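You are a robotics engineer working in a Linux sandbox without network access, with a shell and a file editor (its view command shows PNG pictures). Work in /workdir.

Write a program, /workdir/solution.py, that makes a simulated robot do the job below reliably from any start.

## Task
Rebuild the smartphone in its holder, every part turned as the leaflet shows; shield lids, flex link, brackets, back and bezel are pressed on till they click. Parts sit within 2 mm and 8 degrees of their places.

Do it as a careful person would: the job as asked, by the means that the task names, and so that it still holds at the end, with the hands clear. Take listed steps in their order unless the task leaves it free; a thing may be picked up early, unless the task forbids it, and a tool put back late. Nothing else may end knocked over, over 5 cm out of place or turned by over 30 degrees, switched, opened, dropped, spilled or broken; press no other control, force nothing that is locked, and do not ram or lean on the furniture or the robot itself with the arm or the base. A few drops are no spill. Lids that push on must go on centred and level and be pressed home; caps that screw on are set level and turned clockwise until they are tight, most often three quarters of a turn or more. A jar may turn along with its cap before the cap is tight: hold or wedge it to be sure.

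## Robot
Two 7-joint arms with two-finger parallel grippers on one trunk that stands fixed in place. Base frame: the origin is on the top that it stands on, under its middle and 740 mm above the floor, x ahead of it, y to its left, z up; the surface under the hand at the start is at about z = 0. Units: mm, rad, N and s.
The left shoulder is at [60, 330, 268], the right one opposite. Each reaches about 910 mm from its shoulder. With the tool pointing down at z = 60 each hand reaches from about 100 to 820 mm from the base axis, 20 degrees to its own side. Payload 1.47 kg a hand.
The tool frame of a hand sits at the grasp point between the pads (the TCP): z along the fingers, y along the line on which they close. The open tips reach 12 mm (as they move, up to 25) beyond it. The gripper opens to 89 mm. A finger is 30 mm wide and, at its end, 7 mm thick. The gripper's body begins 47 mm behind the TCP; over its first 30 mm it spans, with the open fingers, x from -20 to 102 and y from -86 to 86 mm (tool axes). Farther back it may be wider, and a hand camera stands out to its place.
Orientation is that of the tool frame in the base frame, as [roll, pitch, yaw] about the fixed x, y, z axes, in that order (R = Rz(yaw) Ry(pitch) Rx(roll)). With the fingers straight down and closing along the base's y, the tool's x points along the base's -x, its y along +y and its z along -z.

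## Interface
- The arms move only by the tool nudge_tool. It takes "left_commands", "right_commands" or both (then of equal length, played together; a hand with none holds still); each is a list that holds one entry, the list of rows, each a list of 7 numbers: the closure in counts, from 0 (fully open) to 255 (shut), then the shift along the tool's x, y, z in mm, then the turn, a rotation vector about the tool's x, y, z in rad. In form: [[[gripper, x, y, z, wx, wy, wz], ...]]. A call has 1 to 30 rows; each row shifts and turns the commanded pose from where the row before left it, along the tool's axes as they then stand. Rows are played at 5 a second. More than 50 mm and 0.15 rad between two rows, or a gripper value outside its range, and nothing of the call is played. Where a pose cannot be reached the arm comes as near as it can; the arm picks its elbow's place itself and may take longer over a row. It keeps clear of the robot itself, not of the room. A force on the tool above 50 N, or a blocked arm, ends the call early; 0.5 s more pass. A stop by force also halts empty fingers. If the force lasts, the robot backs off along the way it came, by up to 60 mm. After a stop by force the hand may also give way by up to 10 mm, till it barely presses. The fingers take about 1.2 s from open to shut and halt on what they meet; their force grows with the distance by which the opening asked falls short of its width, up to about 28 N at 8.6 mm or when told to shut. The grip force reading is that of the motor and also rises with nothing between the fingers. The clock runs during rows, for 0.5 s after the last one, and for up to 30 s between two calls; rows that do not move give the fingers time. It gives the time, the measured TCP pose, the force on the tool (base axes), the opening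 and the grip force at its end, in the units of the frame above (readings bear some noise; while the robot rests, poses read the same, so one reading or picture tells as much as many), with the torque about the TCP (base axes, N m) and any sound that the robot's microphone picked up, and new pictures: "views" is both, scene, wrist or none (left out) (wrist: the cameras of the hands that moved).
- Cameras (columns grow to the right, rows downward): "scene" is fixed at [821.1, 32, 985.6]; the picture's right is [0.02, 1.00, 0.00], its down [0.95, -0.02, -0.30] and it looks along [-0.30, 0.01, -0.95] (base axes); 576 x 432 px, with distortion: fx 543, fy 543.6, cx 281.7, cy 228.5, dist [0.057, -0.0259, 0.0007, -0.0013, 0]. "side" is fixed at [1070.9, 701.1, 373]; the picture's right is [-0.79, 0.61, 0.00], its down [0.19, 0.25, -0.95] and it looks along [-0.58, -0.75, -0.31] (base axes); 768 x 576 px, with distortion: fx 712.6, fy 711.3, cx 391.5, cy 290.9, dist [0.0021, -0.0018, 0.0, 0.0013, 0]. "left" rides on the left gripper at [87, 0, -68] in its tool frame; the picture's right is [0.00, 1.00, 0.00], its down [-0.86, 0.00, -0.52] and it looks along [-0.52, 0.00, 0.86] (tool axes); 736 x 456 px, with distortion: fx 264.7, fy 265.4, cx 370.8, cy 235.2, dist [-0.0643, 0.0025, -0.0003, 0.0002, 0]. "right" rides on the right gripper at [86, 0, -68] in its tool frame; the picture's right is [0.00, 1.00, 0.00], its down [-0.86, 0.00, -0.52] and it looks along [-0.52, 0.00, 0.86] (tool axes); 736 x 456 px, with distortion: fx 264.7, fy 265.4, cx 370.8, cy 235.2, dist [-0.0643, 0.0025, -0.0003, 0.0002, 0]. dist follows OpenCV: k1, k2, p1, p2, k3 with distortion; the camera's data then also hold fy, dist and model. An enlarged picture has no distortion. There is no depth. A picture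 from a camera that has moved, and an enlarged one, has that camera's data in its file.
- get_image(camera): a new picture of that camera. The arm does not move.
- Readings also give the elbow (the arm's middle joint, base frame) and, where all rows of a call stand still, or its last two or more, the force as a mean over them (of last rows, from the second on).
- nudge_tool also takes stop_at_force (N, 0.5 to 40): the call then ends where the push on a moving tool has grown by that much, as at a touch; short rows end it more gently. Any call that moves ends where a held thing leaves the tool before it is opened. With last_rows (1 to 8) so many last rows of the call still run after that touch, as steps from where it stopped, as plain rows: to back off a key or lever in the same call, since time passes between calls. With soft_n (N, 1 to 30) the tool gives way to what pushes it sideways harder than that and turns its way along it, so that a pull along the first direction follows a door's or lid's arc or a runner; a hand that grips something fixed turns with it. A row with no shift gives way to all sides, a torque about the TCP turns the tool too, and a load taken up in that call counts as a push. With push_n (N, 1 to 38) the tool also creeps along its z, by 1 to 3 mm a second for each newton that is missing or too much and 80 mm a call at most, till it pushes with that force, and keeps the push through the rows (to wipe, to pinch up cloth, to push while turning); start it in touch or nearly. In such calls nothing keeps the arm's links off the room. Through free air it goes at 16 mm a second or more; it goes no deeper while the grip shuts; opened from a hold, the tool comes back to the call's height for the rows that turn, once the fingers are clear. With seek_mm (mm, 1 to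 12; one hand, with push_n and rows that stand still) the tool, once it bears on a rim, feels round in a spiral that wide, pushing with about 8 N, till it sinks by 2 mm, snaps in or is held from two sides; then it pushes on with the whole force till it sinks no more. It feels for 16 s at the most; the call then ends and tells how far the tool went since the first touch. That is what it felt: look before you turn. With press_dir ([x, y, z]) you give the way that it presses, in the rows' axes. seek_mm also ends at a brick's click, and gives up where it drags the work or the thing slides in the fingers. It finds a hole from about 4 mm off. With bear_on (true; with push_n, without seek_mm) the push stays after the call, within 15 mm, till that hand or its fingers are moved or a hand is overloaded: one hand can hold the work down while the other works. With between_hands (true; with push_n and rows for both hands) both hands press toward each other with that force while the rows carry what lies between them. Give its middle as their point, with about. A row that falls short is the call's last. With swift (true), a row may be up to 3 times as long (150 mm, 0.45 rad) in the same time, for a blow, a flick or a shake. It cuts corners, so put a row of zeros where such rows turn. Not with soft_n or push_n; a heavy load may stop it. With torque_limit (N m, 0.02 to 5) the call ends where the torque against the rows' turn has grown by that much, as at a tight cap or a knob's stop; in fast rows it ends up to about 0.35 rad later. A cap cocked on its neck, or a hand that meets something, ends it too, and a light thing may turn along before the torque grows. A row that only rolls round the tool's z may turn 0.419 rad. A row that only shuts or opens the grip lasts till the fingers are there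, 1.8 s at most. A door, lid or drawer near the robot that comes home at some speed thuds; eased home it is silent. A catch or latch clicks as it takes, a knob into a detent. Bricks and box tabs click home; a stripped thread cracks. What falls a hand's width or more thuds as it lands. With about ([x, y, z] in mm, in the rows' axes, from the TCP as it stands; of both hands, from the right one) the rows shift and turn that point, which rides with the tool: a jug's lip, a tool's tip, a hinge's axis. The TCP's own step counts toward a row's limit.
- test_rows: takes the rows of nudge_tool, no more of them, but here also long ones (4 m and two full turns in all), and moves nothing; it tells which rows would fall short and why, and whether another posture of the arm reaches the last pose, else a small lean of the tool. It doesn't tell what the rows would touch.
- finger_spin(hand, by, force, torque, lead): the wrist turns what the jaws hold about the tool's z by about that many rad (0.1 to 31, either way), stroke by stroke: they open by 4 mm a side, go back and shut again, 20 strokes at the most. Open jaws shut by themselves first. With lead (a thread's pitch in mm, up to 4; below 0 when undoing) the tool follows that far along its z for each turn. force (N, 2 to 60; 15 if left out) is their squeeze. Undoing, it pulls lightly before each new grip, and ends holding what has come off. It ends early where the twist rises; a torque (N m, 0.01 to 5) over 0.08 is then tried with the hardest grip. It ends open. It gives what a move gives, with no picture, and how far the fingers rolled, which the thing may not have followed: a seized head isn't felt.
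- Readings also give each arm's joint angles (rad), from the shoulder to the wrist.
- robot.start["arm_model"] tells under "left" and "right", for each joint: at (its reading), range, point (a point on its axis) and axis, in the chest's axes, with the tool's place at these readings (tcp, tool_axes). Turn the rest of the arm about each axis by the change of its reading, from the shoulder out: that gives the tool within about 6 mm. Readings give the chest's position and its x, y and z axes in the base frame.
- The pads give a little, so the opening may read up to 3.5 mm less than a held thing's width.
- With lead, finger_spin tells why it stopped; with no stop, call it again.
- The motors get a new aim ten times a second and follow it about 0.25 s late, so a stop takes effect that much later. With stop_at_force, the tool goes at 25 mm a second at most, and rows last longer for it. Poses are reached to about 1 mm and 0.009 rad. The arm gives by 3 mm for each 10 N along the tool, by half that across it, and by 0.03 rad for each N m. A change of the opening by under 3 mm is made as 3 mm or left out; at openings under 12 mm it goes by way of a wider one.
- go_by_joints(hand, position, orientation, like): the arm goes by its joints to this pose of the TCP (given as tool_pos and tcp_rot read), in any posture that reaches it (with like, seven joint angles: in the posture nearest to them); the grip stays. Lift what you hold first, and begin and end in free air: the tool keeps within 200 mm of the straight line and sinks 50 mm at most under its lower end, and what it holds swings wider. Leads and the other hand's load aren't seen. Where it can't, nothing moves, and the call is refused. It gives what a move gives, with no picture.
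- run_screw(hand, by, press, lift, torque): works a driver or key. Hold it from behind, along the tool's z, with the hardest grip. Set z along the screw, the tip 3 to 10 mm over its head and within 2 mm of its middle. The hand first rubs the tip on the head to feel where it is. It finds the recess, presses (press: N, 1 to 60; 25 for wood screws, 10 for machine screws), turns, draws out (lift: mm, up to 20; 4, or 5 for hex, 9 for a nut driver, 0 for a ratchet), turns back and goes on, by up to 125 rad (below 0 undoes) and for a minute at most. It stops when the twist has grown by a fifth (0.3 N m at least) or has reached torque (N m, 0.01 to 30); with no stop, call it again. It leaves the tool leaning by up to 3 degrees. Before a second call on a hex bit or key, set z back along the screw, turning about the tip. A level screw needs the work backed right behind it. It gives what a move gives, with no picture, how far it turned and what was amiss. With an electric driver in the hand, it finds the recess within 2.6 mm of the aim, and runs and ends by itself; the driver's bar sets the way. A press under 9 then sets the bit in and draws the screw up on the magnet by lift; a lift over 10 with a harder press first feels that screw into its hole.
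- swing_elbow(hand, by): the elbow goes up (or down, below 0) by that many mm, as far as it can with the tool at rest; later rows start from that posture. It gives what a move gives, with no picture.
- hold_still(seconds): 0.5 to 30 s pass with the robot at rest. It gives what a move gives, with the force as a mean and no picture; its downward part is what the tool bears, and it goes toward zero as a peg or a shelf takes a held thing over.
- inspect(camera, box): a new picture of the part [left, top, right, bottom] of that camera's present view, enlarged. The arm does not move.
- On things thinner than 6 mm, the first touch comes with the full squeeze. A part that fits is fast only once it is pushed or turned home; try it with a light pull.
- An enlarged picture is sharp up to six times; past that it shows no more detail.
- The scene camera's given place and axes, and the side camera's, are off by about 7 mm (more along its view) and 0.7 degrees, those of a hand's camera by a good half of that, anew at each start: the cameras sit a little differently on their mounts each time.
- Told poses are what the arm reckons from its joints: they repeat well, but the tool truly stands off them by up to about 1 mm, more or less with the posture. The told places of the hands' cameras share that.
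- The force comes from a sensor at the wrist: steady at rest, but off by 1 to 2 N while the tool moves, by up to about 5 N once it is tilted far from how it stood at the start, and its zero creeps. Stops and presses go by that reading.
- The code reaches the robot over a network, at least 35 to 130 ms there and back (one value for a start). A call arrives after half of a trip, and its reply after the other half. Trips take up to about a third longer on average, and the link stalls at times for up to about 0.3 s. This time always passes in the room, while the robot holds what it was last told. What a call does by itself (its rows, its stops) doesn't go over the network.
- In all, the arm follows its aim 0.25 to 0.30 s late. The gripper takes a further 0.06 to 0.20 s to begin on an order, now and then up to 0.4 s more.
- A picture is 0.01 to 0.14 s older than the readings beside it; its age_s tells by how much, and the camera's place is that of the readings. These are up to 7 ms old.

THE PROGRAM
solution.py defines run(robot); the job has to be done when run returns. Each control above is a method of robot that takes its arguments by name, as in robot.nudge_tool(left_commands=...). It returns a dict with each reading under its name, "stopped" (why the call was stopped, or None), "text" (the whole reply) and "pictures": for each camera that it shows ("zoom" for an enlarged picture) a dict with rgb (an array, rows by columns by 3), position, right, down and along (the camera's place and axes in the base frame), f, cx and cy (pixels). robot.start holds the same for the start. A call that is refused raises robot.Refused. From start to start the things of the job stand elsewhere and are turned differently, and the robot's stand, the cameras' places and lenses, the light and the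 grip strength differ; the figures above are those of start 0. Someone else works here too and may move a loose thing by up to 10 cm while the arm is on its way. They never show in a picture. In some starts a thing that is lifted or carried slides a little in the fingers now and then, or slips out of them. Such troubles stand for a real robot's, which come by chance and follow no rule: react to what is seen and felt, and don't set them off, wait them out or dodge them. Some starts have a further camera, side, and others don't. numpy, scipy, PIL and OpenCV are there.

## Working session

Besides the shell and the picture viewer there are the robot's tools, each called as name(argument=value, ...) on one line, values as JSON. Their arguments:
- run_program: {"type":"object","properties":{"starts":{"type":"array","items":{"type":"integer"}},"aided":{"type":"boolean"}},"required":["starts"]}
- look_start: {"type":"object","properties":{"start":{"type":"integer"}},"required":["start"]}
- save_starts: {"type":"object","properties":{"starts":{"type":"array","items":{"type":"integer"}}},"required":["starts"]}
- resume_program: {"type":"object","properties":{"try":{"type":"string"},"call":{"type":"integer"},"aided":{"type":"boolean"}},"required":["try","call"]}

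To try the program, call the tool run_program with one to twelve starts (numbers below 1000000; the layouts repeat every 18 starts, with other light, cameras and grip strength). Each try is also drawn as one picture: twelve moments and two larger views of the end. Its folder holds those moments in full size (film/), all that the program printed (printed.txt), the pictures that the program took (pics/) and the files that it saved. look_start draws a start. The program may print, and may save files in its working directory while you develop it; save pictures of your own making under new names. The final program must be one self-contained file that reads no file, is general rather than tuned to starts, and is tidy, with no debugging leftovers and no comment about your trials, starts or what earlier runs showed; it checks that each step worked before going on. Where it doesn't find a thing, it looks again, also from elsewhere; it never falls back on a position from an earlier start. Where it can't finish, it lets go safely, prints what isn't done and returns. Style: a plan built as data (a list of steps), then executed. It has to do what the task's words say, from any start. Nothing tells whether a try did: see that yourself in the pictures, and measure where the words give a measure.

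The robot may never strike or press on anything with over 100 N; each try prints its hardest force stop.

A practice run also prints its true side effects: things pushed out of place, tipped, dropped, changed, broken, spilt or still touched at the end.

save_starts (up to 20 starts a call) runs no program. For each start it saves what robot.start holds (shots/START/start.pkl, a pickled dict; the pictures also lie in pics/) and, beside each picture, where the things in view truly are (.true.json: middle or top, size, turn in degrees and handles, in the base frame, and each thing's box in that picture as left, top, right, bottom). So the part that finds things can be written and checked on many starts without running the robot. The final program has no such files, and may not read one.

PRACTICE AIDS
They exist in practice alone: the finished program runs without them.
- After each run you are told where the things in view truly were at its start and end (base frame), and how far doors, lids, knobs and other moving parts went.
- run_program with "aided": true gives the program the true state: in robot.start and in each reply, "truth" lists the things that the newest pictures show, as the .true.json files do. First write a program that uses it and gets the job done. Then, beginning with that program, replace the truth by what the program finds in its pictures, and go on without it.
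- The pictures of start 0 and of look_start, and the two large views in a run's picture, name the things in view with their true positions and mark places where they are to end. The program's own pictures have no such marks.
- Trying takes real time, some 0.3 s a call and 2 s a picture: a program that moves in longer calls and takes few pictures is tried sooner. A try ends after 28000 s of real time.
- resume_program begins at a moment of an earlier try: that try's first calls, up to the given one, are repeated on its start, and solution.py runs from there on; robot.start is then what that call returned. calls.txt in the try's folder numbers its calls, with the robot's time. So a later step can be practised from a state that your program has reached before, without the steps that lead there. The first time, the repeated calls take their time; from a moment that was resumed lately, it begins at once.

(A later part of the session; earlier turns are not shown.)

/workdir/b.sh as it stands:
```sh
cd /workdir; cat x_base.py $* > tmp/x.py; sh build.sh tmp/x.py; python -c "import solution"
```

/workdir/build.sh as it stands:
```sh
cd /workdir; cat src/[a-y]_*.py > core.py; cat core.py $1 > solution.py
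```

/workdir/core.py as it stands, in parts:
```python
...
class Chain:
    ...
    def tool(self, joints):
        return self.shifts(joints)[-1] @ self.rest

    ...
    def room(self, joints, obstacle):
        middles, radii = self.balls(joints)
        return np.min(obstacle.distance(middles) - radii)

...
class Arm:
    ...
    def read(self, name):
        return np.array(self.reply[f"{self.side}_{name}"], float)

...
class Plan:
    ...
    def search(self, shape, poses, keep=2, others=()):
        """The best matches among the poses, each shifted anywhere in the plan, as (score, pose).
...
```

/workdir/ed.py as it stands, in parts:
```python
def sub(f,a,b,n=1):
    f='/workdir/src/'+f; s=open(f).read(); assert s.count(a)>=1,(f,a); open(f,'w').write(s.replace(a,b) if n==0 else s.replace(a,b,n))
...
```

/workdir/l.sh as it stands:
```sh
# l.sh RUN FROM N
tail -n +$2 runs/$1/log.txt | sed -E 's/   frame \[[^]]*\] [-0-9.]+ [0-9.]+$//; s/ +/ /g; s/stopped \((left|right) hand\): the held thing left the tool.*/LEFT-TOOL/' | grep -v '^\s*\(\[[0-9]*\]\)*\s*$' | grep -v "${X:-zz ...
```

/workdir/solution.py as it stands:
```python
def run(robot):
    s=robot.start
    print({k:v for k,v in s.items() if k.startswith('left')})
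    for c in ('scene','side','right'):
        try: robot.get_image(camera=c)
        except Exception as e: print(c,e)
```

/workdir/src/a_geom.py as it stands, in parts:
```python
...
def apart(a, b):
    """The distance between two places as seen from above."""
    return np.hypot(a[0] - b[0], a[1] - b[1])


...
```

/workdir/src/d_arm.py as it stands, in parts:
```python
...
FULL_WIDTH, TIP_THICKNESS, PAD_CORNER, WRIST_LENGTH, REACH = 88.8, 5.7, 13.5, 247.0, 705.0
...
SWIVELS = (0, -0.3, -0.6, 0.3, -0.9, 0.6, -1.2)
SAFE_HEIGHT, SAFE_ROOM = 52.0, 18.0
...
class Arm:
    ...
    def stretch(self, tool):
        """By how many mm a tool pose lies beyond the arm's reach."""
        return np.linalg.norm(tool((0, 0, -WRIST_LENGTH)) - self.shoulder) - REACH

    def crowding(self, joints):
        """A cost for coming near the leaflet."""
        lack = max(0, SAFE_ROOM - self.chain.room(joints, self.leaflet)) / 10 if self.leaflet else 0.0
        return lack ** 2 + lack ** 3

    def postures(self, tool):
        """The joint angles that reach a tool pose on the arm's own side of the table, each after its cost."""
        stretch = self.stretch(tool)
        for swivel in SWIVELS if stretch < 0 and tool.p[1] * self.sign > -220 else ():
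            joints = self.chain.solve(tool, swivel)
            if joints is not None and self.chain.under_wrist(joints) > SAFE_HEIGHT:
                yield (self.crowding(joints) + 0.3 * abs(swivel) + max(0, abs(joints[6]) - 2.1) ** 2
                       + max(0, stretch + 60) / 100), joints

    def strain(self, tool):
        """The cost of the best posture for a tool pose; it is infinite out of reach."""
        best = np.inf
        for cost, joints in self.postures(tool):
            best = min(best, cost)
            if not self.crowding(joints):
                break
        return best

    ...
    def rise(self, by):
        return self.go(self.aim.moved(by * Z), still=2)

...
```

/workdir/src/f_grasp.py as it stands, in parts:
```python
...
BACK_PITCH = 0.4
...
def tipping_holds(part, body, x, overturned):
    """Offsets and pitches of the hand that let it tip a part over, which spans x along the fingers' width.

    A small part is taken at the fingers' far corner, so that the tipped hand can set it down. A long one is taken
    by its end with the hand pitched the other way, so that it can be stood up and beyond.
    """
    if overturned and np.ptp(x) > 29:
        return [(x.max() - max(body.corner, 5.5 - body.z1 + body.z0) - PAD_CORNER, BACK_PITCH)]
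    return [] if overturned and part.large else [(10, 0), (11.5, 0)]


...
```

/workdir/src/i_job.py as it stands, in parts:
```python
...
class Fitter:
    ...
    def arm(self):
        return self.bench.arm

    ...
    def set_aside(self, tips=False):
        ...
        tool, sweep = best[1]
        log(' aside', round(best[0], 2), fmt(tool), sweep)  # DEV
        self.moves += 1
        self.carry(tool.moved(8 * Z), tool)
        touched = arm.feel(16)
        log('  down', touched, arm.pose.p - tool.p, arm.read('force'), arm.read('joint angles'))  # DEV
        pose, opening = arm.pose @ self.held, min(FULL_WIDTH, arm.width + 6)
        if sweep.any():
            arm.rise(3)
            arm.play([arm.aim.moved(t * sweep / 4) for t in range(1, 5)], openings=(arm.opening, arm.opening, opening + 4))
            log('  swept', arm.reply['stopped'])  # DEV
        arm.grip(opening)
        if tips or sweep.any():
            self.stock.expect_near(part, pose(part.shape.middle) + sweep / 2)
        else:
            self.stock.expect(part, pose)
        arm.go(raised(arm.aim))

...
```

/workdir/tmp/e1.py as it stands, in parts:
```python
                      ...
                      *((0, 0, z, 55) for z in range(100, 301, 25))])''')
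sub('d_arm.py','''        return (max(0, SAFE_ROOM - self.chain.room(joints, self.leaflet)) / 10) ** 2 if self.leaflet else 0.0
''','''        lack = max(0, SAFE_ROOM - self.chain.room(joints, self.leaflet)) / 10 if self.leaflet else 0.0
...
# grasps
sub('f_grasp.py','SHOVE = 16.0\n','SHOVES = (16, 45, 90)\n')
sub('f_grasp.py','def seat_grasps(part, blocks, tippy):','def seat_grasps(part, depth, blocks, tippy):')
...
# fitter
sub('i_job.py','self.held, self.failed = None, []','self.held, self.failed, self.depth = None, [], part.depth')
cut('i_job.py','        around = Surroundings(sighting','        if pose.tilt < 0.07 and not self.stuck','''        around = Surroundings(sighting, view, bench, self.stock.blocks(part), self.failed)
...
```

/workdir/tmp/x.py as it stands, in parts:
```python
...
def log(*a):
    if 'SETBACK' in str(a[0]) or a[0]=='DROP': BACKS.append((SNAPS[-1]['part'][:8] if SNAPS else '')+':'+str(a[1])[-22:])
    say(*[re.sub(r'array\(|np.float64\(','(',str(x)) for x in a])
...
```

```bash
cd /workdir; python - <<'E'
import glob,re
for r in sorted(glob.glob('runs/047_*')+glob.glob('runs/046_*')+glob.glob('runs/041_*')):
    L=open(r+'/log.txt').read().split('\n')
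    C=[l.split() for l in open(r+'/calls.txt') if l[0].isdigit()]
    T=[float(c[1]) for c in C]
    for i,l in enumerate(L):
        if 'swept' in l:
            a=[x for x in L[max(0,i-12):i] if ' aside ' in x][-1]; d=[x for x in L[max(0,i-12):i] if '  down ' in x][-1]
            nx=next((re.search(r'== (.*) ([\d.]+)$',x) for x in L[i:] if re.search(r'== (.*) ([\d.]+)$',x)),None)
            if not nx: continue
            t=float(nx[2]); k=min(range(len(T)),key=lambda j:abs(T[j]-t))
            dur=[round(T[j]-T[j-1],1) for j in range(k-4,k+1)]
            print(r[5:],nx[1][:8],re.sub(' +',' ',a)[7:].replace('[ ','['),re.sub(' +',' ',d).split('] [')[-1],dur)
E
```

```text
041_start58 earpiece 11.54 [624.39 116.67 27.38] [93.5 -74.4 67.5] [0.29 98. 0. ]  0.02 0.8 0.01 1.84 1.63 1.15 -2.62] [1.2, 1.6, 1.3, 1.1, 1.2]
041_start59 wide cam 10.9 [627.29 189.56 29.47] [74.8 -87.6 54. ] [15.45 96.77 0. ] -0.16 1.02 0.03 1.41 1.12 1.49 -2.47] [1.2, 1.6, 0.7, 1.2, 1.2]
041_start62 vibratio 6.69 [553.81 69.45 29.38] [62.5 -94.1 45.1] [37.91 90.37 0. ]  0.05 0.96 0.05 1.54 1.1 1.46 -2.52] [1.2, 1.6, 1.0, 1.1, 1.2]
046_start0 battery 5.09 [473.08 -311.49 54.78] [80.6 -72.2 69.2] [-10.39 97.45 -0. ]  1.14 0.85 -0.58 2.05 -0.77 1.32 2.61] [1.2, 1.7, 1.1, 1.3, 1.0]
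046_start0 battery 4.97 [460.87 -312.03 36.32] [-77. -74.7 -66.2] [-2.77 -97.96 -0. ] -1.06 0.85 0.56 2.08 0.76 1.29 -2.65] [1.3, 1.7, 1.4, 1.3, 1.2]
046_start10 main boa 7.42 [581.79 -370.98 27.85] [-90.1 -77.1 -65. ] [-15.44 -96.78 -0. ] -0.53 0.89 0.03 1.68 1.09 1.46 -2.59] [1.2, 1.8, 1.0, 1.2, 1.1]
046_start10 main boa 6.3 [581.61 -371.41 28.13] [-90.1 -77.1 -65. ] [-14.96 -96.85 -0. ] -0.53 0.89 0.03 1.67 1.09 1.47 -2.6 ] [1.3, 1.5, 1.4, 1.2, 1.1]
046_start10 flex lin 15.32 [553.89 387.31 76.71] [-95.2 -60.2 -81.8] [-42.1 -88.49 -0. ]  0.38 0.6 -0.01 2.2 -1.59 1.4 2.79] [1.2, 1.6, 1.0, 1.2, 1.0]
046_start12 battery 8.01 [532.46 -328.49 53. ] [-78.4 -73.7 -67.4] [-5.87 -97.82 -0. ]  0.13 1.08 -0.79 1.77 1.56 2.15 -2.8 ] [1.2, 1.6, 0.9, 1.2, 1.0]
046_start12 battery 7.41 [533.04 -328.64 53.63] [-78.4 -73.7 -67.4] [-6.2 -97.8 -0. ]  0.14 1.08 -0.79 1.77 1.56 2.15 -2.8 ] [1.2, 1.6, 0.9, 1.2, 1.0]
046_start12 main boa 8.6 [377.24 -322.81 27.4 ] [-85.4 -80.6 -61.6] [-5.89 -97.82 -0. ] -0.89 0.57 0.27 2.37 0.87 1.28 -2.86] [1.1, 1.6, 1.0, 1.2, 1.1]
046_start13 bezel 12.06 [629.52 381.13 30.25] [90.5 -76.9 65.3] [-15.64 96.74 -0. ] -0.5 1.01 0.02 1.45 1.11 1.51 -2.5 ] [1.2, 1.5, 1.3, 1.1, 1.2]
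046_start13 bezel 10.65 [593.26 394.5 29.7 ] [-80.2 -84.2 -57.9] [4.53 -97.9 -0. ]  0.33 0.92 -0.04 1.61 -1.09 1.48 2.56] [1.2, 1.5, 1.0, 1.1, 1.2]
046_start14 flex lin 16.63 [389.47 291.83 77.28] [72.8 -77.4 62.5] [6.13 97.81 -0. ] -1.13 0.66 0.58 2.3 0.73 1.36 -2.7 ] [1.2, 1.7, 1.2, 1.2, 1.0]
046_start15 battery 6.48 [485.63 -268.3 54.91] [-72. -77.9 -61.9] [7.53 -97.71 -0. ] -0.67 0.8 0.31 1.97 0.93 1.47 -2.69] [1.3, 1.6, 1.1, 1.3, 1.0]
046_start15 battery 6.73 [486.19 -270.9 41.4 ] [93.2 -74.7 67.3] [-20.85 95.76 -0. ]  1.42 0.93 -0.84 2.1 -0.53 1.04 2.4 ] [1.3, 1.7, 1.4, 1.2, 1.2]
046_start17 battery 6.6 [472.98 -269.38 53.6 ] [-71.8 -78. -61.7] [7.82 -97.69 -0. ] -0.68 0.78 0.3 2.01 0.92 1.46 -2.71] [1.2, 1.7, 1.0, 1.3, 1.1]
046_start17 battery 5.98 [473.79 -269.43 53.03] [-71.8 -78. -61.7] [7.74 -97.69 -0. ] -0.94 0.86 0.58 2.03 0.76 1.31 -2.6 ] [1.2, 1.7, 1.1, 1.2, 1.1]
046_start4 bezel 11.83 [509.42 505.41 30.24] [103.7 -65.4 74.8] [-41.99 88.55 -0. ] -0.41 0.89 -0.5 1.81 1.35 1.75 -2.76] [1.2, 1.6, 1.0, 1.2, 1.2]
046_start4 bezel 11.39 [512.48 497.49 29.14] [103.7 -65.4 74.8] [-41.94 88.57 0. ] -0.39 0.88 -0.5 1.82 1.36 1.74 -2.76] [1.2, 1.6, 1.1, 1.2, 1.2]
046_start6 flex lin 14.77 [556.11 404.19 77.49] [85. -68.9 73. ] [-20.77 95.77 -0. ] -0.63 0.85 0.01 1.72 1.13 1.66 -2.61] [1.2, 1.7, 1.0, 1.4, 1.0]
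046_start6 bezel 9.38 [593.37 399.66 29.08] [-79.7 -84.5 -57.5] [5.5 -97.85 -0. ]  0.31 0.92 -0.04 1.61 -1.09 1.47 2.56] [1.3, 1.6, 1.4, 1.3, 1.2]
046_start7 battery 6.49 [484.87 -269.05 54.11] [-72. -77.9 -61.9] [7.77 -97.69 -0. ] -0.67 0.79 0.3 1.97 0.93 1.47 -2.69] [1.3, 1.6, 1.1, 1.3, 1.0]
046_start7 battery 5.98 [485.15 -269.48 53.8 ] [-72. -77.9 -61.9] [7.69 -97.7 -0. ] -0.93 0.88 0.58 1.99 0.76 1.32 -2.58] [1.3, 1.7, 1.0, 1.3, 1.1]
046_start7 flex lin 15.25 [555.38 487.69 77.08] [-86.9 -67.4 -74.7] [-24.37 -94.92 -0. ]  0.18 0.64 -0.03 2.13 -1.6 1.38 2.76] [1.3, 1.6, 1.1, 1.3, 1.1]
046_start9 bezel 7.62 [593.33 64.41 28.92] [88. -78.7 63.5] [-11.11 97.37 -0. ]  0.32 0.81 -0.23 1.86 1.72 1.31 -2.61] [1.2, 1.6, 1.2, 1.2, 1.2]
046_start9 bezel 5.8 [580.9 66.52 28.94] [87.6 -79.1 63.2] [-9.8 97.51 -0. ]  0.32 0.79 -0.23 1.9 1.71 1.31 -2.63] [1.2, 1.6, 0.9, 1.3, 1.2]
046_start9 battery 7.49 [568.4 -376.83 54.97] [-82.7 -70.6 -71.1] [-15.18 -96.82 -0. ] -0.33 0.95 -0.29 1.65 1.31 1.82 -2.67] [1.2, 1.6, 1.0, 1.2, 1.0]
046_start9 battery 6.95 [568.81 -376.3 54.8 ] [-82.7 -70.6 -71.1] [-15.52 -96.76 -0. ] -0.33 0.95 -0.29 1.64 1.31 1.82 -2.67] [1.2, 1.7, 1.0, 1.2, 1.0]
047_start0 main boa 5.07 [485.16 -308.68 27.78] [-84.2 -81.5 -60.8] [-3.44 -97.94 -0. ] -0.72 0.73 0.28 2.05 0.93 1.29 -2.7 ] [1.3, 1.8, 1.4, 1.3, 1.2]
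047_start0 main boa 4.04 [484.69 -309.96 27.78] [-84.2 -81.5 -60.8] [-3.18 -97.95 -0. ] -0.96 0.79 0.54 2.08 0.78 1.16 -2.6 ] [1.3, 1.8, 1.4, 1.3, 1.2]
047_start0 flex lin 15.61 [578.64 120.41 74.41] [-95.2 -60.2 -81.9] [-41.99 -88.55 -0. ]  1.24 1.09 -0.6 1.51 -0.76 1.39 2.34] [1.2, 1.7, 1.1, 1.3, 1.0]
047_start0 flex lin 15.16 [578.17 119.76 74.39] [-95.2 -60.2 -81.9] [-41.71 -88.68 -0. ]  1.24 1.09 -0.59 1.5 -0.77 1.4 2.34] [1.3, 1.7, 0.8, 1.3, 1.1]
047_start0 flex lin 19.43 [614.56 95.81 34.42] [139.2 -114.1 0. ] [-96.14 -19.01 0. ]  0.38 0.68 0.03 1.66 -0.03 0.8 -0.95] [1.2, 1.7, 1.4, 1.3, 1.3]
047_start0 back 24.31 [591.59 116.28 118.86] [-104.4 -34.7 -107.5] [-78.69 -58.42 -0. ]  0.84 0.74 -0.02 1.94 -1.67 1.54 2.68] [1.3, 1.9, 1.0, 1.3, 1.0]
047_start10 main boa 9.2 [584.46 -371.75 28.1 ] [-132.8 -28. -95.8] [-89.8 -39.23 -0. ]  0.51 0.71 -0.78 2.44 2.5 1.39 -2.64] [1.7, 1.6, 1.0, 1.2, 1.2]
047_start10 main boa 8.06 [581.48 -359.12 28.1 ] [-89. -78. -64.2] [-12.88 -97.15 -0. ] -0.48 0.89 -0. 1.68 1.11 1.48 -2.6 ] [1.2, 1.5, 1.3, 1.2, 1.2]
047_start10 silver b 13.57 [615.38 391.01 53.97] [-95.8 -59.7 -82.3] [-42.98 -88.07 -0. ]  0.32 0.76 -0.02 1.97 -1.64 1.37 2.73] [1.2, 1.6, 1.3, 1.2, 1.0]
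047_start10 silver b 11.96 [615.42 390.46 53.63] [-95.8 -59.7 -82.3] [-43.17 -87.98 -0. ]  0.33 0.76 -0.02 1.98 -1.64 1.36 2.73] [1.4, 1.6, 1.0, 1.2, 1.0]
047_start10 flex lin 11.96 [614.9 390.6 53.41] [-95.8 -59.7 -82.3] [-43.11 -88.01 -0. ]  0.33 0.77 -0.02 1.98 -1.64 1.37 2.74] [1.2, 1.0, 1.3, 1.2, 1.0]
047_start10 small sh 5.96 [425.54 -317.86 28.1 ] [-85.5 -80.6 -61.7] [-6.03 -97.81 0. ] -1.08 0.68 0.55 2.27 0.78 1.15 -2.69] [1.2, 1.6, 1.0, 1.2, 1.2]
047_start10 small sh 4.53 [413.58 -345.88 28.1 ] [85. -81. 61.3] [-4.42 97.9 0. ]  1.08 0.66 -0.54 2.3 -0.78 1.15 2.72] [1.2, 1.6, 1.0, 1.2, 1.3]
047_start10 small sh 4.57 [414.15 -345.99 28.1 ] [85. -81. 61.3] [-4.89 97.88 0. ]  1.09 0.66 -0.55 2.3 -0.78 1.15 2.71] [1.2, 1.6, 1.3, 1.2, 1.2]
047_start13 flex lin 16.91 [605.6 388.26 74.17] [-73.5 -77. -63.2] [4.82 -97.88 -0. ]  0.37 0.96 -0.04 1.51 -1.15 1.66 2.52] [1.2, 1.5, 1.0, 1.1, 1.0]
047_start13 flex lin 16.12 [581.75 398.52 73.6 ] [-72.2 -77.8 -62.1] [7.53 -97.71 -0. ]  0.35 0.91 -0.04 1.61 -1.14 1.66 2.57] [1.1, 1.7, 1.0, 1.1, 1.0]
047_start13 flex lin 16.51 [614.45 399.48 74.01] [-94.9 -60.5 -81.5] [-41.31 -88.87 -0. ]  0.31 0.71 -0.02 2. -1.63 1.36 2.7 ] [1.2, 1.7, 1.2, 1.2, 1.0]
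047_start13 bezel 13.57 [628.98 52.42 29.73] [88.4 -78.5 63.8] [-11.64 97.31 -0. ]  0.12 0.85 0.04 1.72 1.58 1.13 -2.53] [1.1, 1.5, 0.8, 1.2, 1.1]
047_start13 bezel 13.59 [628.86 405.58 29.39] [-103.4 -65.7 -74.6] [-41.46 -88.8 -0. ]  0.24 0.73 -0.02 1.95 -1.6 1.17 2.64] [1.2, 1.5, 1.0, 1.1, 1.3]
047_start13 large sh 4.47 [461.38 -359.5 28.24] [83.6 -81.9 60.3] [-1.62 97.99 0. ]  0.99 0.71 -0.56 2.17 -0.8 1.16 2.63] [1.2, 1.5, 1.0, 1.1, 1.2]
047_start13 large sh 3.12 [460.98 -359.22 27.88] [83.6 -81.9 60.3] [-2.26 97.97 0. ]  0.99 0.71 -0.56 2.17 -0.79 1.16 2.62] [1.2, 1.6, 1.0, 1.1, 1.2]
047_start13 silver b 3.12 [486.23 -340.87 27.62] [-88.3 -78.5 -63.7] [-11.8 -97.29 0. ] -0.51 0.69 -0.02 2.05 1.08 1.43 -2.77] [1.4, 1.1, 1.3, 1.1, 1.0]
047_start13 silver b -1.0 [476.6 139.83 38.24] [180. 0. 0.] [-98. -0. -0.]  0.84 0.76 0.01 1.51 -0. 0.87 0.84] [1.2, 1.6, 0.9, 1.2, 1.1]
047_start13 silver b 16.37 [627.39 390.54 53.35] [-95.9 -59.6 -82.4] [-42.03 -88.53 -0. ]  0.32 0.78 -0.02 1.93 -1.64 1.36 2.71] [1.1, 1.6, 1.3, 1.1, 1.0]
047_start15 black br 14.31 [568.38 490.01 53.92] [-87.2 -67.1 -75. ] [-25.55 -94.61 -0. ]  0.16 0.72 -0.02 2.06 -1.62 1.38 2.78] [1.3, 1.6, 1.4, 1.3, 1.0]
047_start15 black br 11.6 [555.57 489.76 53.29] [-86.9 -67.4 -74.7] [-23.46 -95.15 -0. ]  0.16 0.69 -0.02 2.1 -1.61 1.37 2.79] [1.3, 1.6, 1.1, 1.2, 1.1]
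047_start15 black br 11.56 [555.49 490.33 53.39] [-86.9 -67.4 -74.7] [-22.63 -95.35 -0. ]  0.16 0.69 -0.02 2.11 -1.61 1.37 2.79] [1.2, 1.7, 1.1, 1.2, 1.1]
047_start15 black br 12.61 [615.2 489.77 53.11] [-88.3 -66.2 -75.9] [-27.32 -94.12 -0. ]  0.14 0.8 -0.02 1.91 -1.65 1.35 2.7 ] [1.3, 1.7, 1.0, 1.3, 1.0]
047_start15 small sh 3.22 [580.47 -256.61 28.21] [-80.1 -84.3 -57.8] [5.05 -97.87 0. ] -0.31 0.89 0.04 1.68 1.1 1.45 -2.59] [1.2, 1.9, 1.3, 1.3, 1.3]
047_start15 small sh 2.28 [580.67 -257.3 28.21] [-80.1 -84.3 -57.8] [5. -97.87 0. ] -0.3 0.89 0.03 1.67 1.1 1.46 -2.59] [1.3, 2.4, 1.4, 1.2, 1.3]
047_start15 main boa 6.48 [461.24 -261.07 28.21] [-78.3 -85.4 -56.5] [8.27 -97.65 -0. ] -0.62 0.69 0.29 2.11 0.93 1.28 -2.73] [1.3, 1.6, 1.1, 1.2, 1.3]
047_start15 main boa 5.38 [461.54 -261.92 28.21] [-78.3 -85.4 -56.5] [8.38 -97.64 -0. ] -0.88 0.77 0.55 2.13 0.77 1.15 -2.63] [1.3, 1.7, 1.0, 1.3, 1.2]
047_start15 charging 10.08 [567.02 492.01 29.32] [140.7 -12.8 101.5] [-96.37 17.78 0. ]  0.3 0.75 -0.8 2.42 2.52 1.41 -2.62] [1.3, 1.6, 1.4, 1.3, 1.2]
047_start15 charging 8.42 [567.2 491.88 29.54] [140.7 -12.8 101.5] [-96.38 17.74 0. ]  0.3 0.75 -0.8 2.42 2.52 1.41 -2.62] [1.2, 1.7, 1.4, 1.2, 1.3]
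047_start16 flex lin 15.23 [418.7 -190.05 74.6 ] [-135.3 -2.8 -116.3] [-97.9 -4.38 -0. ]  1.31 0.86 0.02 1.72 -1.67 1.35 2.57] [1.2, 2.5, 1.1, 1.2, 1.0]
047_start16 flex lin 12.84 [424.99 -196.17 74.2 ] [-61.9 -83.6 -53.2] [34.66 -91.67 -0. ] -0.53 0.67 0.31 2.12 0.91 1.48 -2.73] [1.2, 1.6, 1.0, 1.3, 1.0]
047_start16 charging 10.12 [554.91 -200.22 29.03] [-141.1 -11.9 -101.8] [-96.67 -16.09 0. ]  1.09 1.11 -0.02 1.26 -1.55 1.11 2.32] [1.2, 1.6, 1.0, 1.2, 1.2]
047_start16 main boa 7.13 [576.16 -249.51 28.11] [116.7 -51.3 84.2] [-66.32 72.15 0. ]  0.57 0.65 -0.02 2.13 -1.63 1.19 2.76] [1.2, 1.2, 1.3, 1.3, 1.0]
047_start16 main boa 12.55 [572.38 -245.38 26.89] [116.7 -51.3 84.2] [-66.24 72.23 -0. ]  0.58 0.65 -0.01 2.13 -1.61 1.2 2.76] [1.3, 1.7, 1.0, 1.2, 1.2]
047_start16 large sh 11.17 [573.66 -245.94 26.89] [116.7 -51.3 84.2] [-68.14 70.43 -0. ]  0.57 0.65 -0.01 2.13 -1.62 1.2 2.76] [1.2, 1.2, 0.8, 1.2, 1.1]
047_start16 large sh 8.07 [575.46 -249.24 27.28] [116.7 -51.3 84.2] [-66.35 72.12 0. ]  0.56 0.65 -0.01 2.13 -1.63 1.19 2.76] [1.2, 1.6, 1.1, 1.2, 1.2]
047_start16 large sh 7.05 [574.98 -248.84 27.52] [116.7 -51.3 84.2] [-66.18 72.28 0. ]  0.58 0.65 -0.03 2.13 -1.62 1.18 2.76] [1.2, 1.6, 1.0, 1.2, 1.3]
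047_start2 charging 12.72 [579.15 504.25 28.95] [141.1 -11.8 101.8] [-96.66 16.16 0. ]  0.01 0.64 -0.54 2.35 2.44 1.25 -2.74] [1.2, 1.7, 1.3, 1.3, 1.2]
047_start2 charging 8.68 [566.98 492.06 28.96] [140.7 -12.8 101.5] [-96.4 17.61 0. ]  0.31 0.75 -0.81 2.42 2.53 1.4 -2.62] [1.3, 1.6, 1.0, 1.3, 1.2]
047_start2 main boa 8.65 [567.25 491.96 28.96] [140.7 -12.8 101.5] [-96.41 17.58 0. ]  0.3 0.76 -0.81 2.42 2.52 1.41 -2.62] [1.2, 1.2, 1.0, 1.2, 1.1]
047_start2 main boa 6.86 [472.57 -261.58 27.73] [-78.5 -85.3 -56.6] [8.29 -97.65 -0. ] -0.61 0.71 0.28 2.08 0.93 1.29 -2.71] [1.2, 1.7, 1.0, 1.2, 1.2]
047_start2 main boa 6.07 [472.33 -262.56 27.73] [-78.5 -85.3 -56.6] [7.48 -97.71 -0. ] -0.86 0.78 0.55 2.1 0.77 1.16 -2.61] [1.2, 2.4, 2.2, 1.2, 1.2]
047_start2 flex lin 16.2 [615.18 488.12 74. ] [-88.3 -66.2 -75.9] [-27.56 -94.05 -0. ]  0.41 0.78 -0.33 1.93 -1.5 1.19 2.67] [1.2, 1.6, 1.0, 1.2, 1.0]
047_start2 flex lin 15.46 [614.68 487.16 73.97] [-88.3 -66.2 -75.9] [-27.69 -94.01 -0. ]  0.39 0.77 -0.31 1.94 -1.51 1.19 2.67] [1.3, 1.6, 1.4, 1.2, 1.0]
047_start4 main boa 7.5 [510.86 -262.21 27.49] [-103. -66.1 -74.3] [-40.85 -89.08 -0. ] -0.33 0.56 0.01 2.33 1.58 1.23 -2.86] [1.2, 1.6, 1.0, 1.2, 1.3]
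047_start4 main boa 6.46 [510.23 -262.08 27.49] [-103. -66.1 -74.3] [-40.63 -89.18 -0. ] -0.33 0.56 0.01 2.32 1.58 1.23 -2.86] [1.2, 1.6, 0.8, 1.2, 1.2]
047_start4 small sh 3.23 [580.47 -256.78 27.6 ] [-80.1 -84.3 -57.8] [4.74 -97.89 0. ] -0.31 0.89 0.03 1.67 1.1 1.46 -2.59] [1.2, 1.7, 1.3, 1.2, 1.2]
047_start4 small sh 2.36 [580.59 -257.23 27.49] [-80.1 -84.3 -57.8] [5.02 -97.87 0. ] -0.31 0.89 0.03 1.68 1.1 1.46 -2.59] [1.2, 1.6, 0.8, 1.2, 1.2]
047_start4 silver b 13.61 [593.26 199.77 53.56] [67.5 -80.5 58. ] [17.13 96.49 -0. ] -0.42 1.03 0.3 1.51 0.98 1.51 -2.48] [1.2, 1.6, 1.4, 1.2, 1.0]
047_start6 silver b 13.53 [616.77 57.14 54.13] [80.6 -72.1 69.3] [-10.79 97.4 -0. ]  0.07 0.87 0.02 1.76 1.66 1.32 -2.62] [1.3, 1.6, 1.1, 1.3, 1.0]
047_start6 silver b 11.03 [616.53 77.43 55.24] [82.2 -71. 70.6] [-12.07 97.25 -0. ]  0.03 0.85 0.03 1.79 1.66 1.33 -2.64] [1.3, 1.6, 1.1, 1.2, 1.1]
047_start6 black br 15.06 [401.97 241.13 53.88] [66.7 -81. 57.3] [18.96 96.15 -0. ] -0.94 0.76 0.58 2.23 0.73 1.31 -2.69] [1.3, 1.6, 1.4, 1.3, 1.2]
047_start6 black br 11.76 [556.94 390.55 53.59] [-73. -77.3 -62.7] [5.6 -97.84 -0. ]  0.38 0.89 -0.03 1.71 -1.12 1.64 2.63] [1.2, 1.7, 1.0, 1.3, 1.1]
047_start6 black br 11.37 [557.24 390.48 52.84] [-73. -77.3 -62.7] [3.79 -97.93 -0. ]  0.39 0.88 -0.04 1.71 -1.12 1.63 2.63] [1.3, 1.6, 1.1, 1.2, 1.1]
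047_start6 main boa 8.21 [499.53 -358.16 27.15] [-112.5 -56.2 -81.2] [-58.71 -78.47 -0. ] -0.28 0.56 -0.28 2.37 1.65 1.36 -2.88] [1.2, 1.7, 1.4, 1.2, 1.3]
047_start6 main boa 7.21 [497.15 -377.76 27.15] [81.1 -83.6 58.5] [2.96 97.96 -0. ]  0.89 0.81 -0.56 2.03 -0.76 1.16 2.57] [1.2, 1.7, 1.4, 1.2, 1.3]
```

```bash
cd /workdir && W=200 X='steer' sh l.sh 047_start10 95 42
```

```text
FAILED silver bracket [3, 0]
== flex link 605.7
[71] truth [478.0, 195.0, 5.0] tilt 180 yaw -91.0
[72] close flex link [479.75 209.32 14. ] []
[73] close flex link [479.75 209.32 14. ] [('flex link', ([478.28, 194.37, 6.09]), 180, (0.85), (0.0))]
FLIPPED flex link [0, 0] 3.1
 choose left costs [0.1] 0.1 w 11.0 tool [ -0. -36.47 -24.85] [-17.9 -17.9 -88.7] seat False lift 0.0 0.0 tips True
[74][75] refit [-0.47 -0.13 -0. ] 0.91
 touch True 9.72 [-2.2 -0.7 3.4]
 above wanted 9.83
SETBACK the fingers met something
== flex link 644.8
[76][77][78] close flex link [478.28 194.37 6.09] [('flex link', ([478.11, 194.28, 6.13]), 178, (0.81), (0.05))]
 choose left costs [1.7] 0.2 w 11.0 tool [ -0.85 36.48 -24.65] [ 19.4 -16.5 88.3] seat False lift 0.0 0.0 tips True
[79][80] refit [ 0.3 -0.09 -0. ] 0.9
 touch True 10.15 [-1.4 -0.5 2.5]
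 above wanted 10.29
SETBACK the fingers met something
== flex link 683.2
[81][82][83] close flex link [478.11 194.28 6.13] [('flex link', ([478.15, 194.26, 5.99]), 180, (0.86), (0.1))]
 choose left costs [5.6, 3.38] SHOVE [428.2 194.89 29.67] [ 126.5 -128.1 -0. ] [45. -0.57 -0. ]
[84] shoved [ 2. 0.01 -0.4 ] -0.72 [-0.6 -0.8 -0.5] stopped in row 3 (left hand): the force on the tool changed by as much as was asked; the commanded pose now lies on the row's line, as far along as 
== flex link 720.2
[85][86] close flex link [477.65 194.27 5.99] []
[87] close flex link [477.65 194.27 5.99] [('flex link', ([480.97, 194.18, 6.14]), 180, (0.84), (0.1))]
 choose left costs [5.6, 6.36] 0.1 w 11.0 tool [ 0.01 -36.52 -24.85] [-18. -18. -88.7] seat False lift 0.0 0.0 tips True
[88][89] refit [ 0.5 -0.17 -0. ] 0.91
 touch True 9.68 [-1.3 -0.4 2.2]
 above wanted 9.72
SETBACK the fingers met something
== flex link 756.7
[90][91][92] close flex link [480.97 194.18 6.14] [('flex link', ([481.1 , 193.97, 5.74]), 180, (0.82), 0.15000000000000002)]
 choose left costs [5.6, 6.38] 0.1 w 11.0 tool [ -0.01 -36.46 -24.84] [-17.9 -17.9 -88.7] seat False lift 0.0 0.0 tips True
[93][94] refit [-0.3 0.12 -0. ] 0.91
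 touch True 10.19 [-3.1 -1. 4.6]
 above wanted 10.28
SETBACK the fingers met something
== flex link 797.3
[95][96][97] close flex link [481.1 193.97 5.74] [('flex link', ([480.92, 194. , 5.39]), 180, (0.86), 0.15000000000000002)]
 choose left costs [9.6, 6.42] SHOVE [480.71 180.3 29.07] [180. -1.4 0. ] [ 0.68 44.99 -0. ]
[98] shoved [-0.01 13.9 0.31] 0.28 [-0.5 -0.5 0.1] stopped in row 9 (left hand): the force on the tool changed by as much as was asked; the commanded pose now lies on the row's line, as far along as t
FAILED flex link [0, 6]
```

```bash
cd /workdir && cp -r src old/src_0520 && cat > tmp/e.py <<'E'
from ed import *
sub('d_arm.py','''    def crowding(self, joints):
        """A cost for coming near the leaflet."""
        lack = max(0, SAFE_ROOM - self.chain.room(joints, self.leaflet)) / 10 if self.leaflet else 0.0
''','''    def crowding(self, joints, tool=None):
        """A cost for coming near the leaflet; a tipped tool needs more room, as the elbow may then wander."""
        need = SAFE_ROOM * (2 if tool and tool.R[2, 2] > -0.6 else 1)
        lack = max(0, need - self.chain.room(joints, self.leaflet)) / 10 if self.leaflet else 0.0
''')
sub('d_arm.py','''        stretch = self.stretch(tool)
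        for swivel in SWIVELS if stretch < 0 and tool.p[1] * self.sign > -220 else ():
''','''        stretch, wrist = self.stretch(tool), tool((0, 0, -WRIST_LENGTH))
        own_side = tool.p[1] * self.sign > -220 and apart(wrist, self.shoulder * (1, -1, 1)) > 260
        for swivel in SWIVELS if stretch < 0 and own_side else ():
''')
sub('d_arm.py','yield (self.crowding(joints) + 0.3','yield (self.crowding(joints, tool) + 0.3')
sub('d_arm.py','if not self.crowding(joints):','if not self.crowding(joints, tool):')
sub('i_job.py','            arm.rise(3)\n','            arm.rise(7)\n')
sub('i_job.py',"log('  swept', arm.reply['stopped'])","log('  swept', arm.reply['stopped'], arm.read('joint angles'), arm.read('force'))")
sub('f_grasp.py','''    by its end with the hand pitched the other way, so that it can be stood up and beyond.
    """
''','''    with the hand pitched the other way, so that it can be stood up and beyond: by its end, unless it is too heavy.
    """
    if overturned and np.ptp(x) > 120:
        return [(12, BACK_PITCH / 2)]
''')
E
PYTHONPATH=$PYTHONPATH:. python tmp/e.py && sh b.sh x_none.py && python chk.py; grep -n "def apart" -A4 src/a_geom.py; grep -n "__bool__\|__len__" src/a_geom.py; PYTHONPATH=$PYTHONPATH:. python tmp/t_mock.py 2>&1 | cut -c1-170 | grep -v "TEXT\|down \|swept"; cat src/c_parts.py | sed -n 1,170p | grep -n "BACK\|BEZEL\|FLEX" 
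```

```text
unknown attrs ['Refused', 'exc_info', 'go_by_joints', 'nudge_tool', 'process_time', 'sliding_window_view', 'stride_tricks', 'sub', 'time']
unused []
38:def apart(a, b):
39-    """The distance between two places as seen from above."""
40-    return np.hypot(a[0] - b[0], a[1] - b[1])
41-
42-
===== flex link 180
 choose left costs [0.1] 0.1 w 11.0 tool [  0.   -36.49 -24.85] [-18.  -18.  -88.7] seat False lift 0.0 0.0 tips True
[0]  cpu 0.3
 aside 17.83 [590.15 388.12  74.68] [-95.6 -59.9 -82.1] [-42.75 -88.18  -0.  ]
  cpu 3.4
===== main camera 180
 choose left costs [0.5] 0.5 w 14.0 tool [  0.    11.5  -21.43] [ 0. -0. 90.] seat False lift 0.0 0.0 tips True
[1]  cpu 0.4
 aside 12.09 [548.27 413.4   31.43] [-102.3  -66.7  -73.8] [-39.55 -89.66   0.  ]
  cpu 2.3
===== earpiece 90
 choose right costs [4.44] 4.24 w 12.0 tool [ 0.   23.98 15.55] [ 69.3  69.3 -69.3] seat False lift 0.0 0.0 tips False
[2]  cpu 0.5
 aside 7.27 [ 431.96 -337.2    33.37] [180.   -1.8   0. ] [97.98 -1.92 -0.  ]
  cpu 1.1
===== bezel 180
 choose left costs [0.5] 0.5 w 33.0 tool [  0.    11.5  -21.34] [ 0. -0. 90.] seat False lift 0.0 0.0 tips True
[3]  cpu 0.4
 aside 14.18 [549.09 415.28  31.51] [-102.3  -66.7  -73.8] [-39.55 -89.66   0.  ]
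  cpu 2.9
===== back 180
 choose left costs [0.1] 0.1 w 64.0 tool [  0.    16.22 -16.15] [ 9.  -9.  89.7] seat False lift 0.0 0.0 tips True
[4]  cpu 0.5
 aside 26.38 [596.07 400.32  90.31] [-95.6 -59.9 -82.1] [-42.75 -88.18  -0.  ]
  cpu 4.9
===== battery 180
 choose left costs [0.1] 0.1 w 42.0 tool [  0.   -26.26 -22.51] [-18.  -18.  -88.7] seat False lift 0.0 0.0 tips True
[5]  cpu 0.3
 aside 16.57 [519.92 403.5   53.96] [-93.7 -61.6 -80.5] [-38.84 -89.97  -0.  ]
  cpu 4.1
===== main board 180
 choose left costs [2.7] 2.7 w 54.0 tool [  0.     6.8  -20.24] [ 18.  -18.   88.7] seat False lift 0.0 0.0 tips True
[6]  cpu 0.2
 aside 18.34 [558.95 398.11  28.05] [-103.6  -65.5  -74.7] [-41.99 -88.55  -0.  ]
  cpu 2.1
===== silver bracket 90
 choose left costs [0.5] 0.5 w 59.39999999999998 tool [ 0.   20.03 12.7 ] [ 69.3 -69.3  69.3] seat False lift 0.0 0.0 tips True
[7]  cpu 0.3
 aside 10.96 [534.09 226.49  28.05] [-117.4  -50.5  -84.7] [-0. -0. -0.]
  cpu 3.0
===== silver bracket 180
 choose left costs [0.8] 0.8 w 8.6 tool [-26.81   0.   -23.21] [ -35.8    0.  -176.4] seat False lift 0.0 0.0 tips True
[8]  cpu 0.3
 aside 13.25 [555.41 390.64  54.03] [-95.2 -60.2 -81.8] [-41.99 -88.55  -0.  ]
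  cpu 2.3
===== back 0
 choose left costs [16.99, 14.17, 15.83] SHOVE [407.34  88.15  30.01] [ 127.5 -127.     0. ] [90.    0.36 -0.  ]
[9]  cpu 1.5
  shoved [90.    0.36  0.  ] 0.0 [0. 0. 0.] None
  cpu 1.5
===== small shield lid 0
 choose left costs [0.55, 0.02] 2.04 w 11 tool [ 9.   -0.   24.75] [180.  -0.   0.] seat True lift 0.0 -3.6 tips False
[10]  cpu 0.9
 aside 7.68 [397.58 223.28  29.99] [177.9 -27.5   0. ] [-0. -0. -0.]
  cpu 1.6
127:FLEX = Part("flex link", Shape(*PLUGS, *(Mark(0, plug.y, 9.05, 5.05, 3.1, "silver") for plug in PLUGS),
135:BACK = Part("back", Shape(Box(0, 0, 64, 140, 0, 6.7, "teal", bevel=0.5, corner=2.5),
139:BEZEL = Part("bezel", Shape(Box(0, 0, 33, 17, 0, 2.6, "black", bevel=0.5, corner=3),
149:    (SMALL_LID, LARGE_LID, FLEX),
151:    (BACK,),
152:    (BEZEL,),
```

```bash
cd /workdir && cat > final.sh <<'E'
# final.sh: the tidy build, without the lines marked DEV
cd /workdir; cat src/[a-y]_*.py | grep -v '# DEV$' > solution.py; python -c "import solution"; cp solution.py old/final_$(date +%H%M).py
E
sh final.sh; grep -n "DEV\|log(\|keep(\|fmt(\|odd(r\|snap(" solution.py; wc solution.py; python -m pyflakes solution.py 2>&1 | head; sed -n 1,60p solution.py; awk 'length>130' solution.py | wc -l; sh b.sh x_none.py; ps aux --sort=-%cpu | head -3
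```

```text
439:    return np.log((rgb[:, ::2] + 8) / (rgb[:, 1:2] + 8)) - NEUTRAL
  2420  15356 122350 solution.py
python3.13: No module named pyflakes
"""Rebuild the smartphone in its holder, step by step as the leaflet shows."""
import copy
import itertools
from contextlib import suppress
from dataclasses import dataclass, replace
from functools import cached_property, partial

import cv2
import numpy as np
from scipy.spatial.transform import Rotation


class Setback(Exception):
    """A step did not work and may be tried anew."""


# ---------------------------------------------------------------- geometry

X, Y, Z = np.eye(3)


def unit(v):
    return v / np.maximum(np.linalg.norm(v, axis=-1, keepdims=True), 1e-12)


def turn(rotvec):
    return cv2.Rodrigues(np.asarray(rotvec, float))[0]


def rotvec_of(R):
    return Rotation.from_matrix(R).as_rotvec()


def wrap(angle, period=2 * np.pi):
    return (angle + period / 2) % period - period / 2


def apart(a, b):
    """The distance between two places as seen from above."""
    return np.hypot(a[0] - b[0], a[1] - b[1])


class Pose:
    """A rigid placement: axes R and origin p."""

    def __init__(self, p=(0, 0, 0), R=np.eye(3)):
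        self.p, self.R = np.array(p, float), np.array(R, float)

    def __matmul__(self, other):
        return Pose(self.p + self.R @ other.p, self.R @ other.R)

    def __call__(self, points):
        return np.asarray(points, float) @ self.R.T + self.p

    @property
    def inv(self):
        return Pose(-self.R.T @ self.p, self.R.T)

    @property
    def yaw(self):
1
USER       PID %CPU %MEM    VSZ   RSS TTY      STAT START   TIME COMMAND
root         1  0.5  0.3  66232 14468 ?        S<Ll Jan01   3:56 /process_api --firecracker-init --addr 0.0.0.0:2024 --max-ws-buffer-size 32768 --block-local-connections --log-vsock-port 5002 --control-vsock-port 5001 --listen-vsock-port 2024 --tcp-readiness-only --auth-required
```

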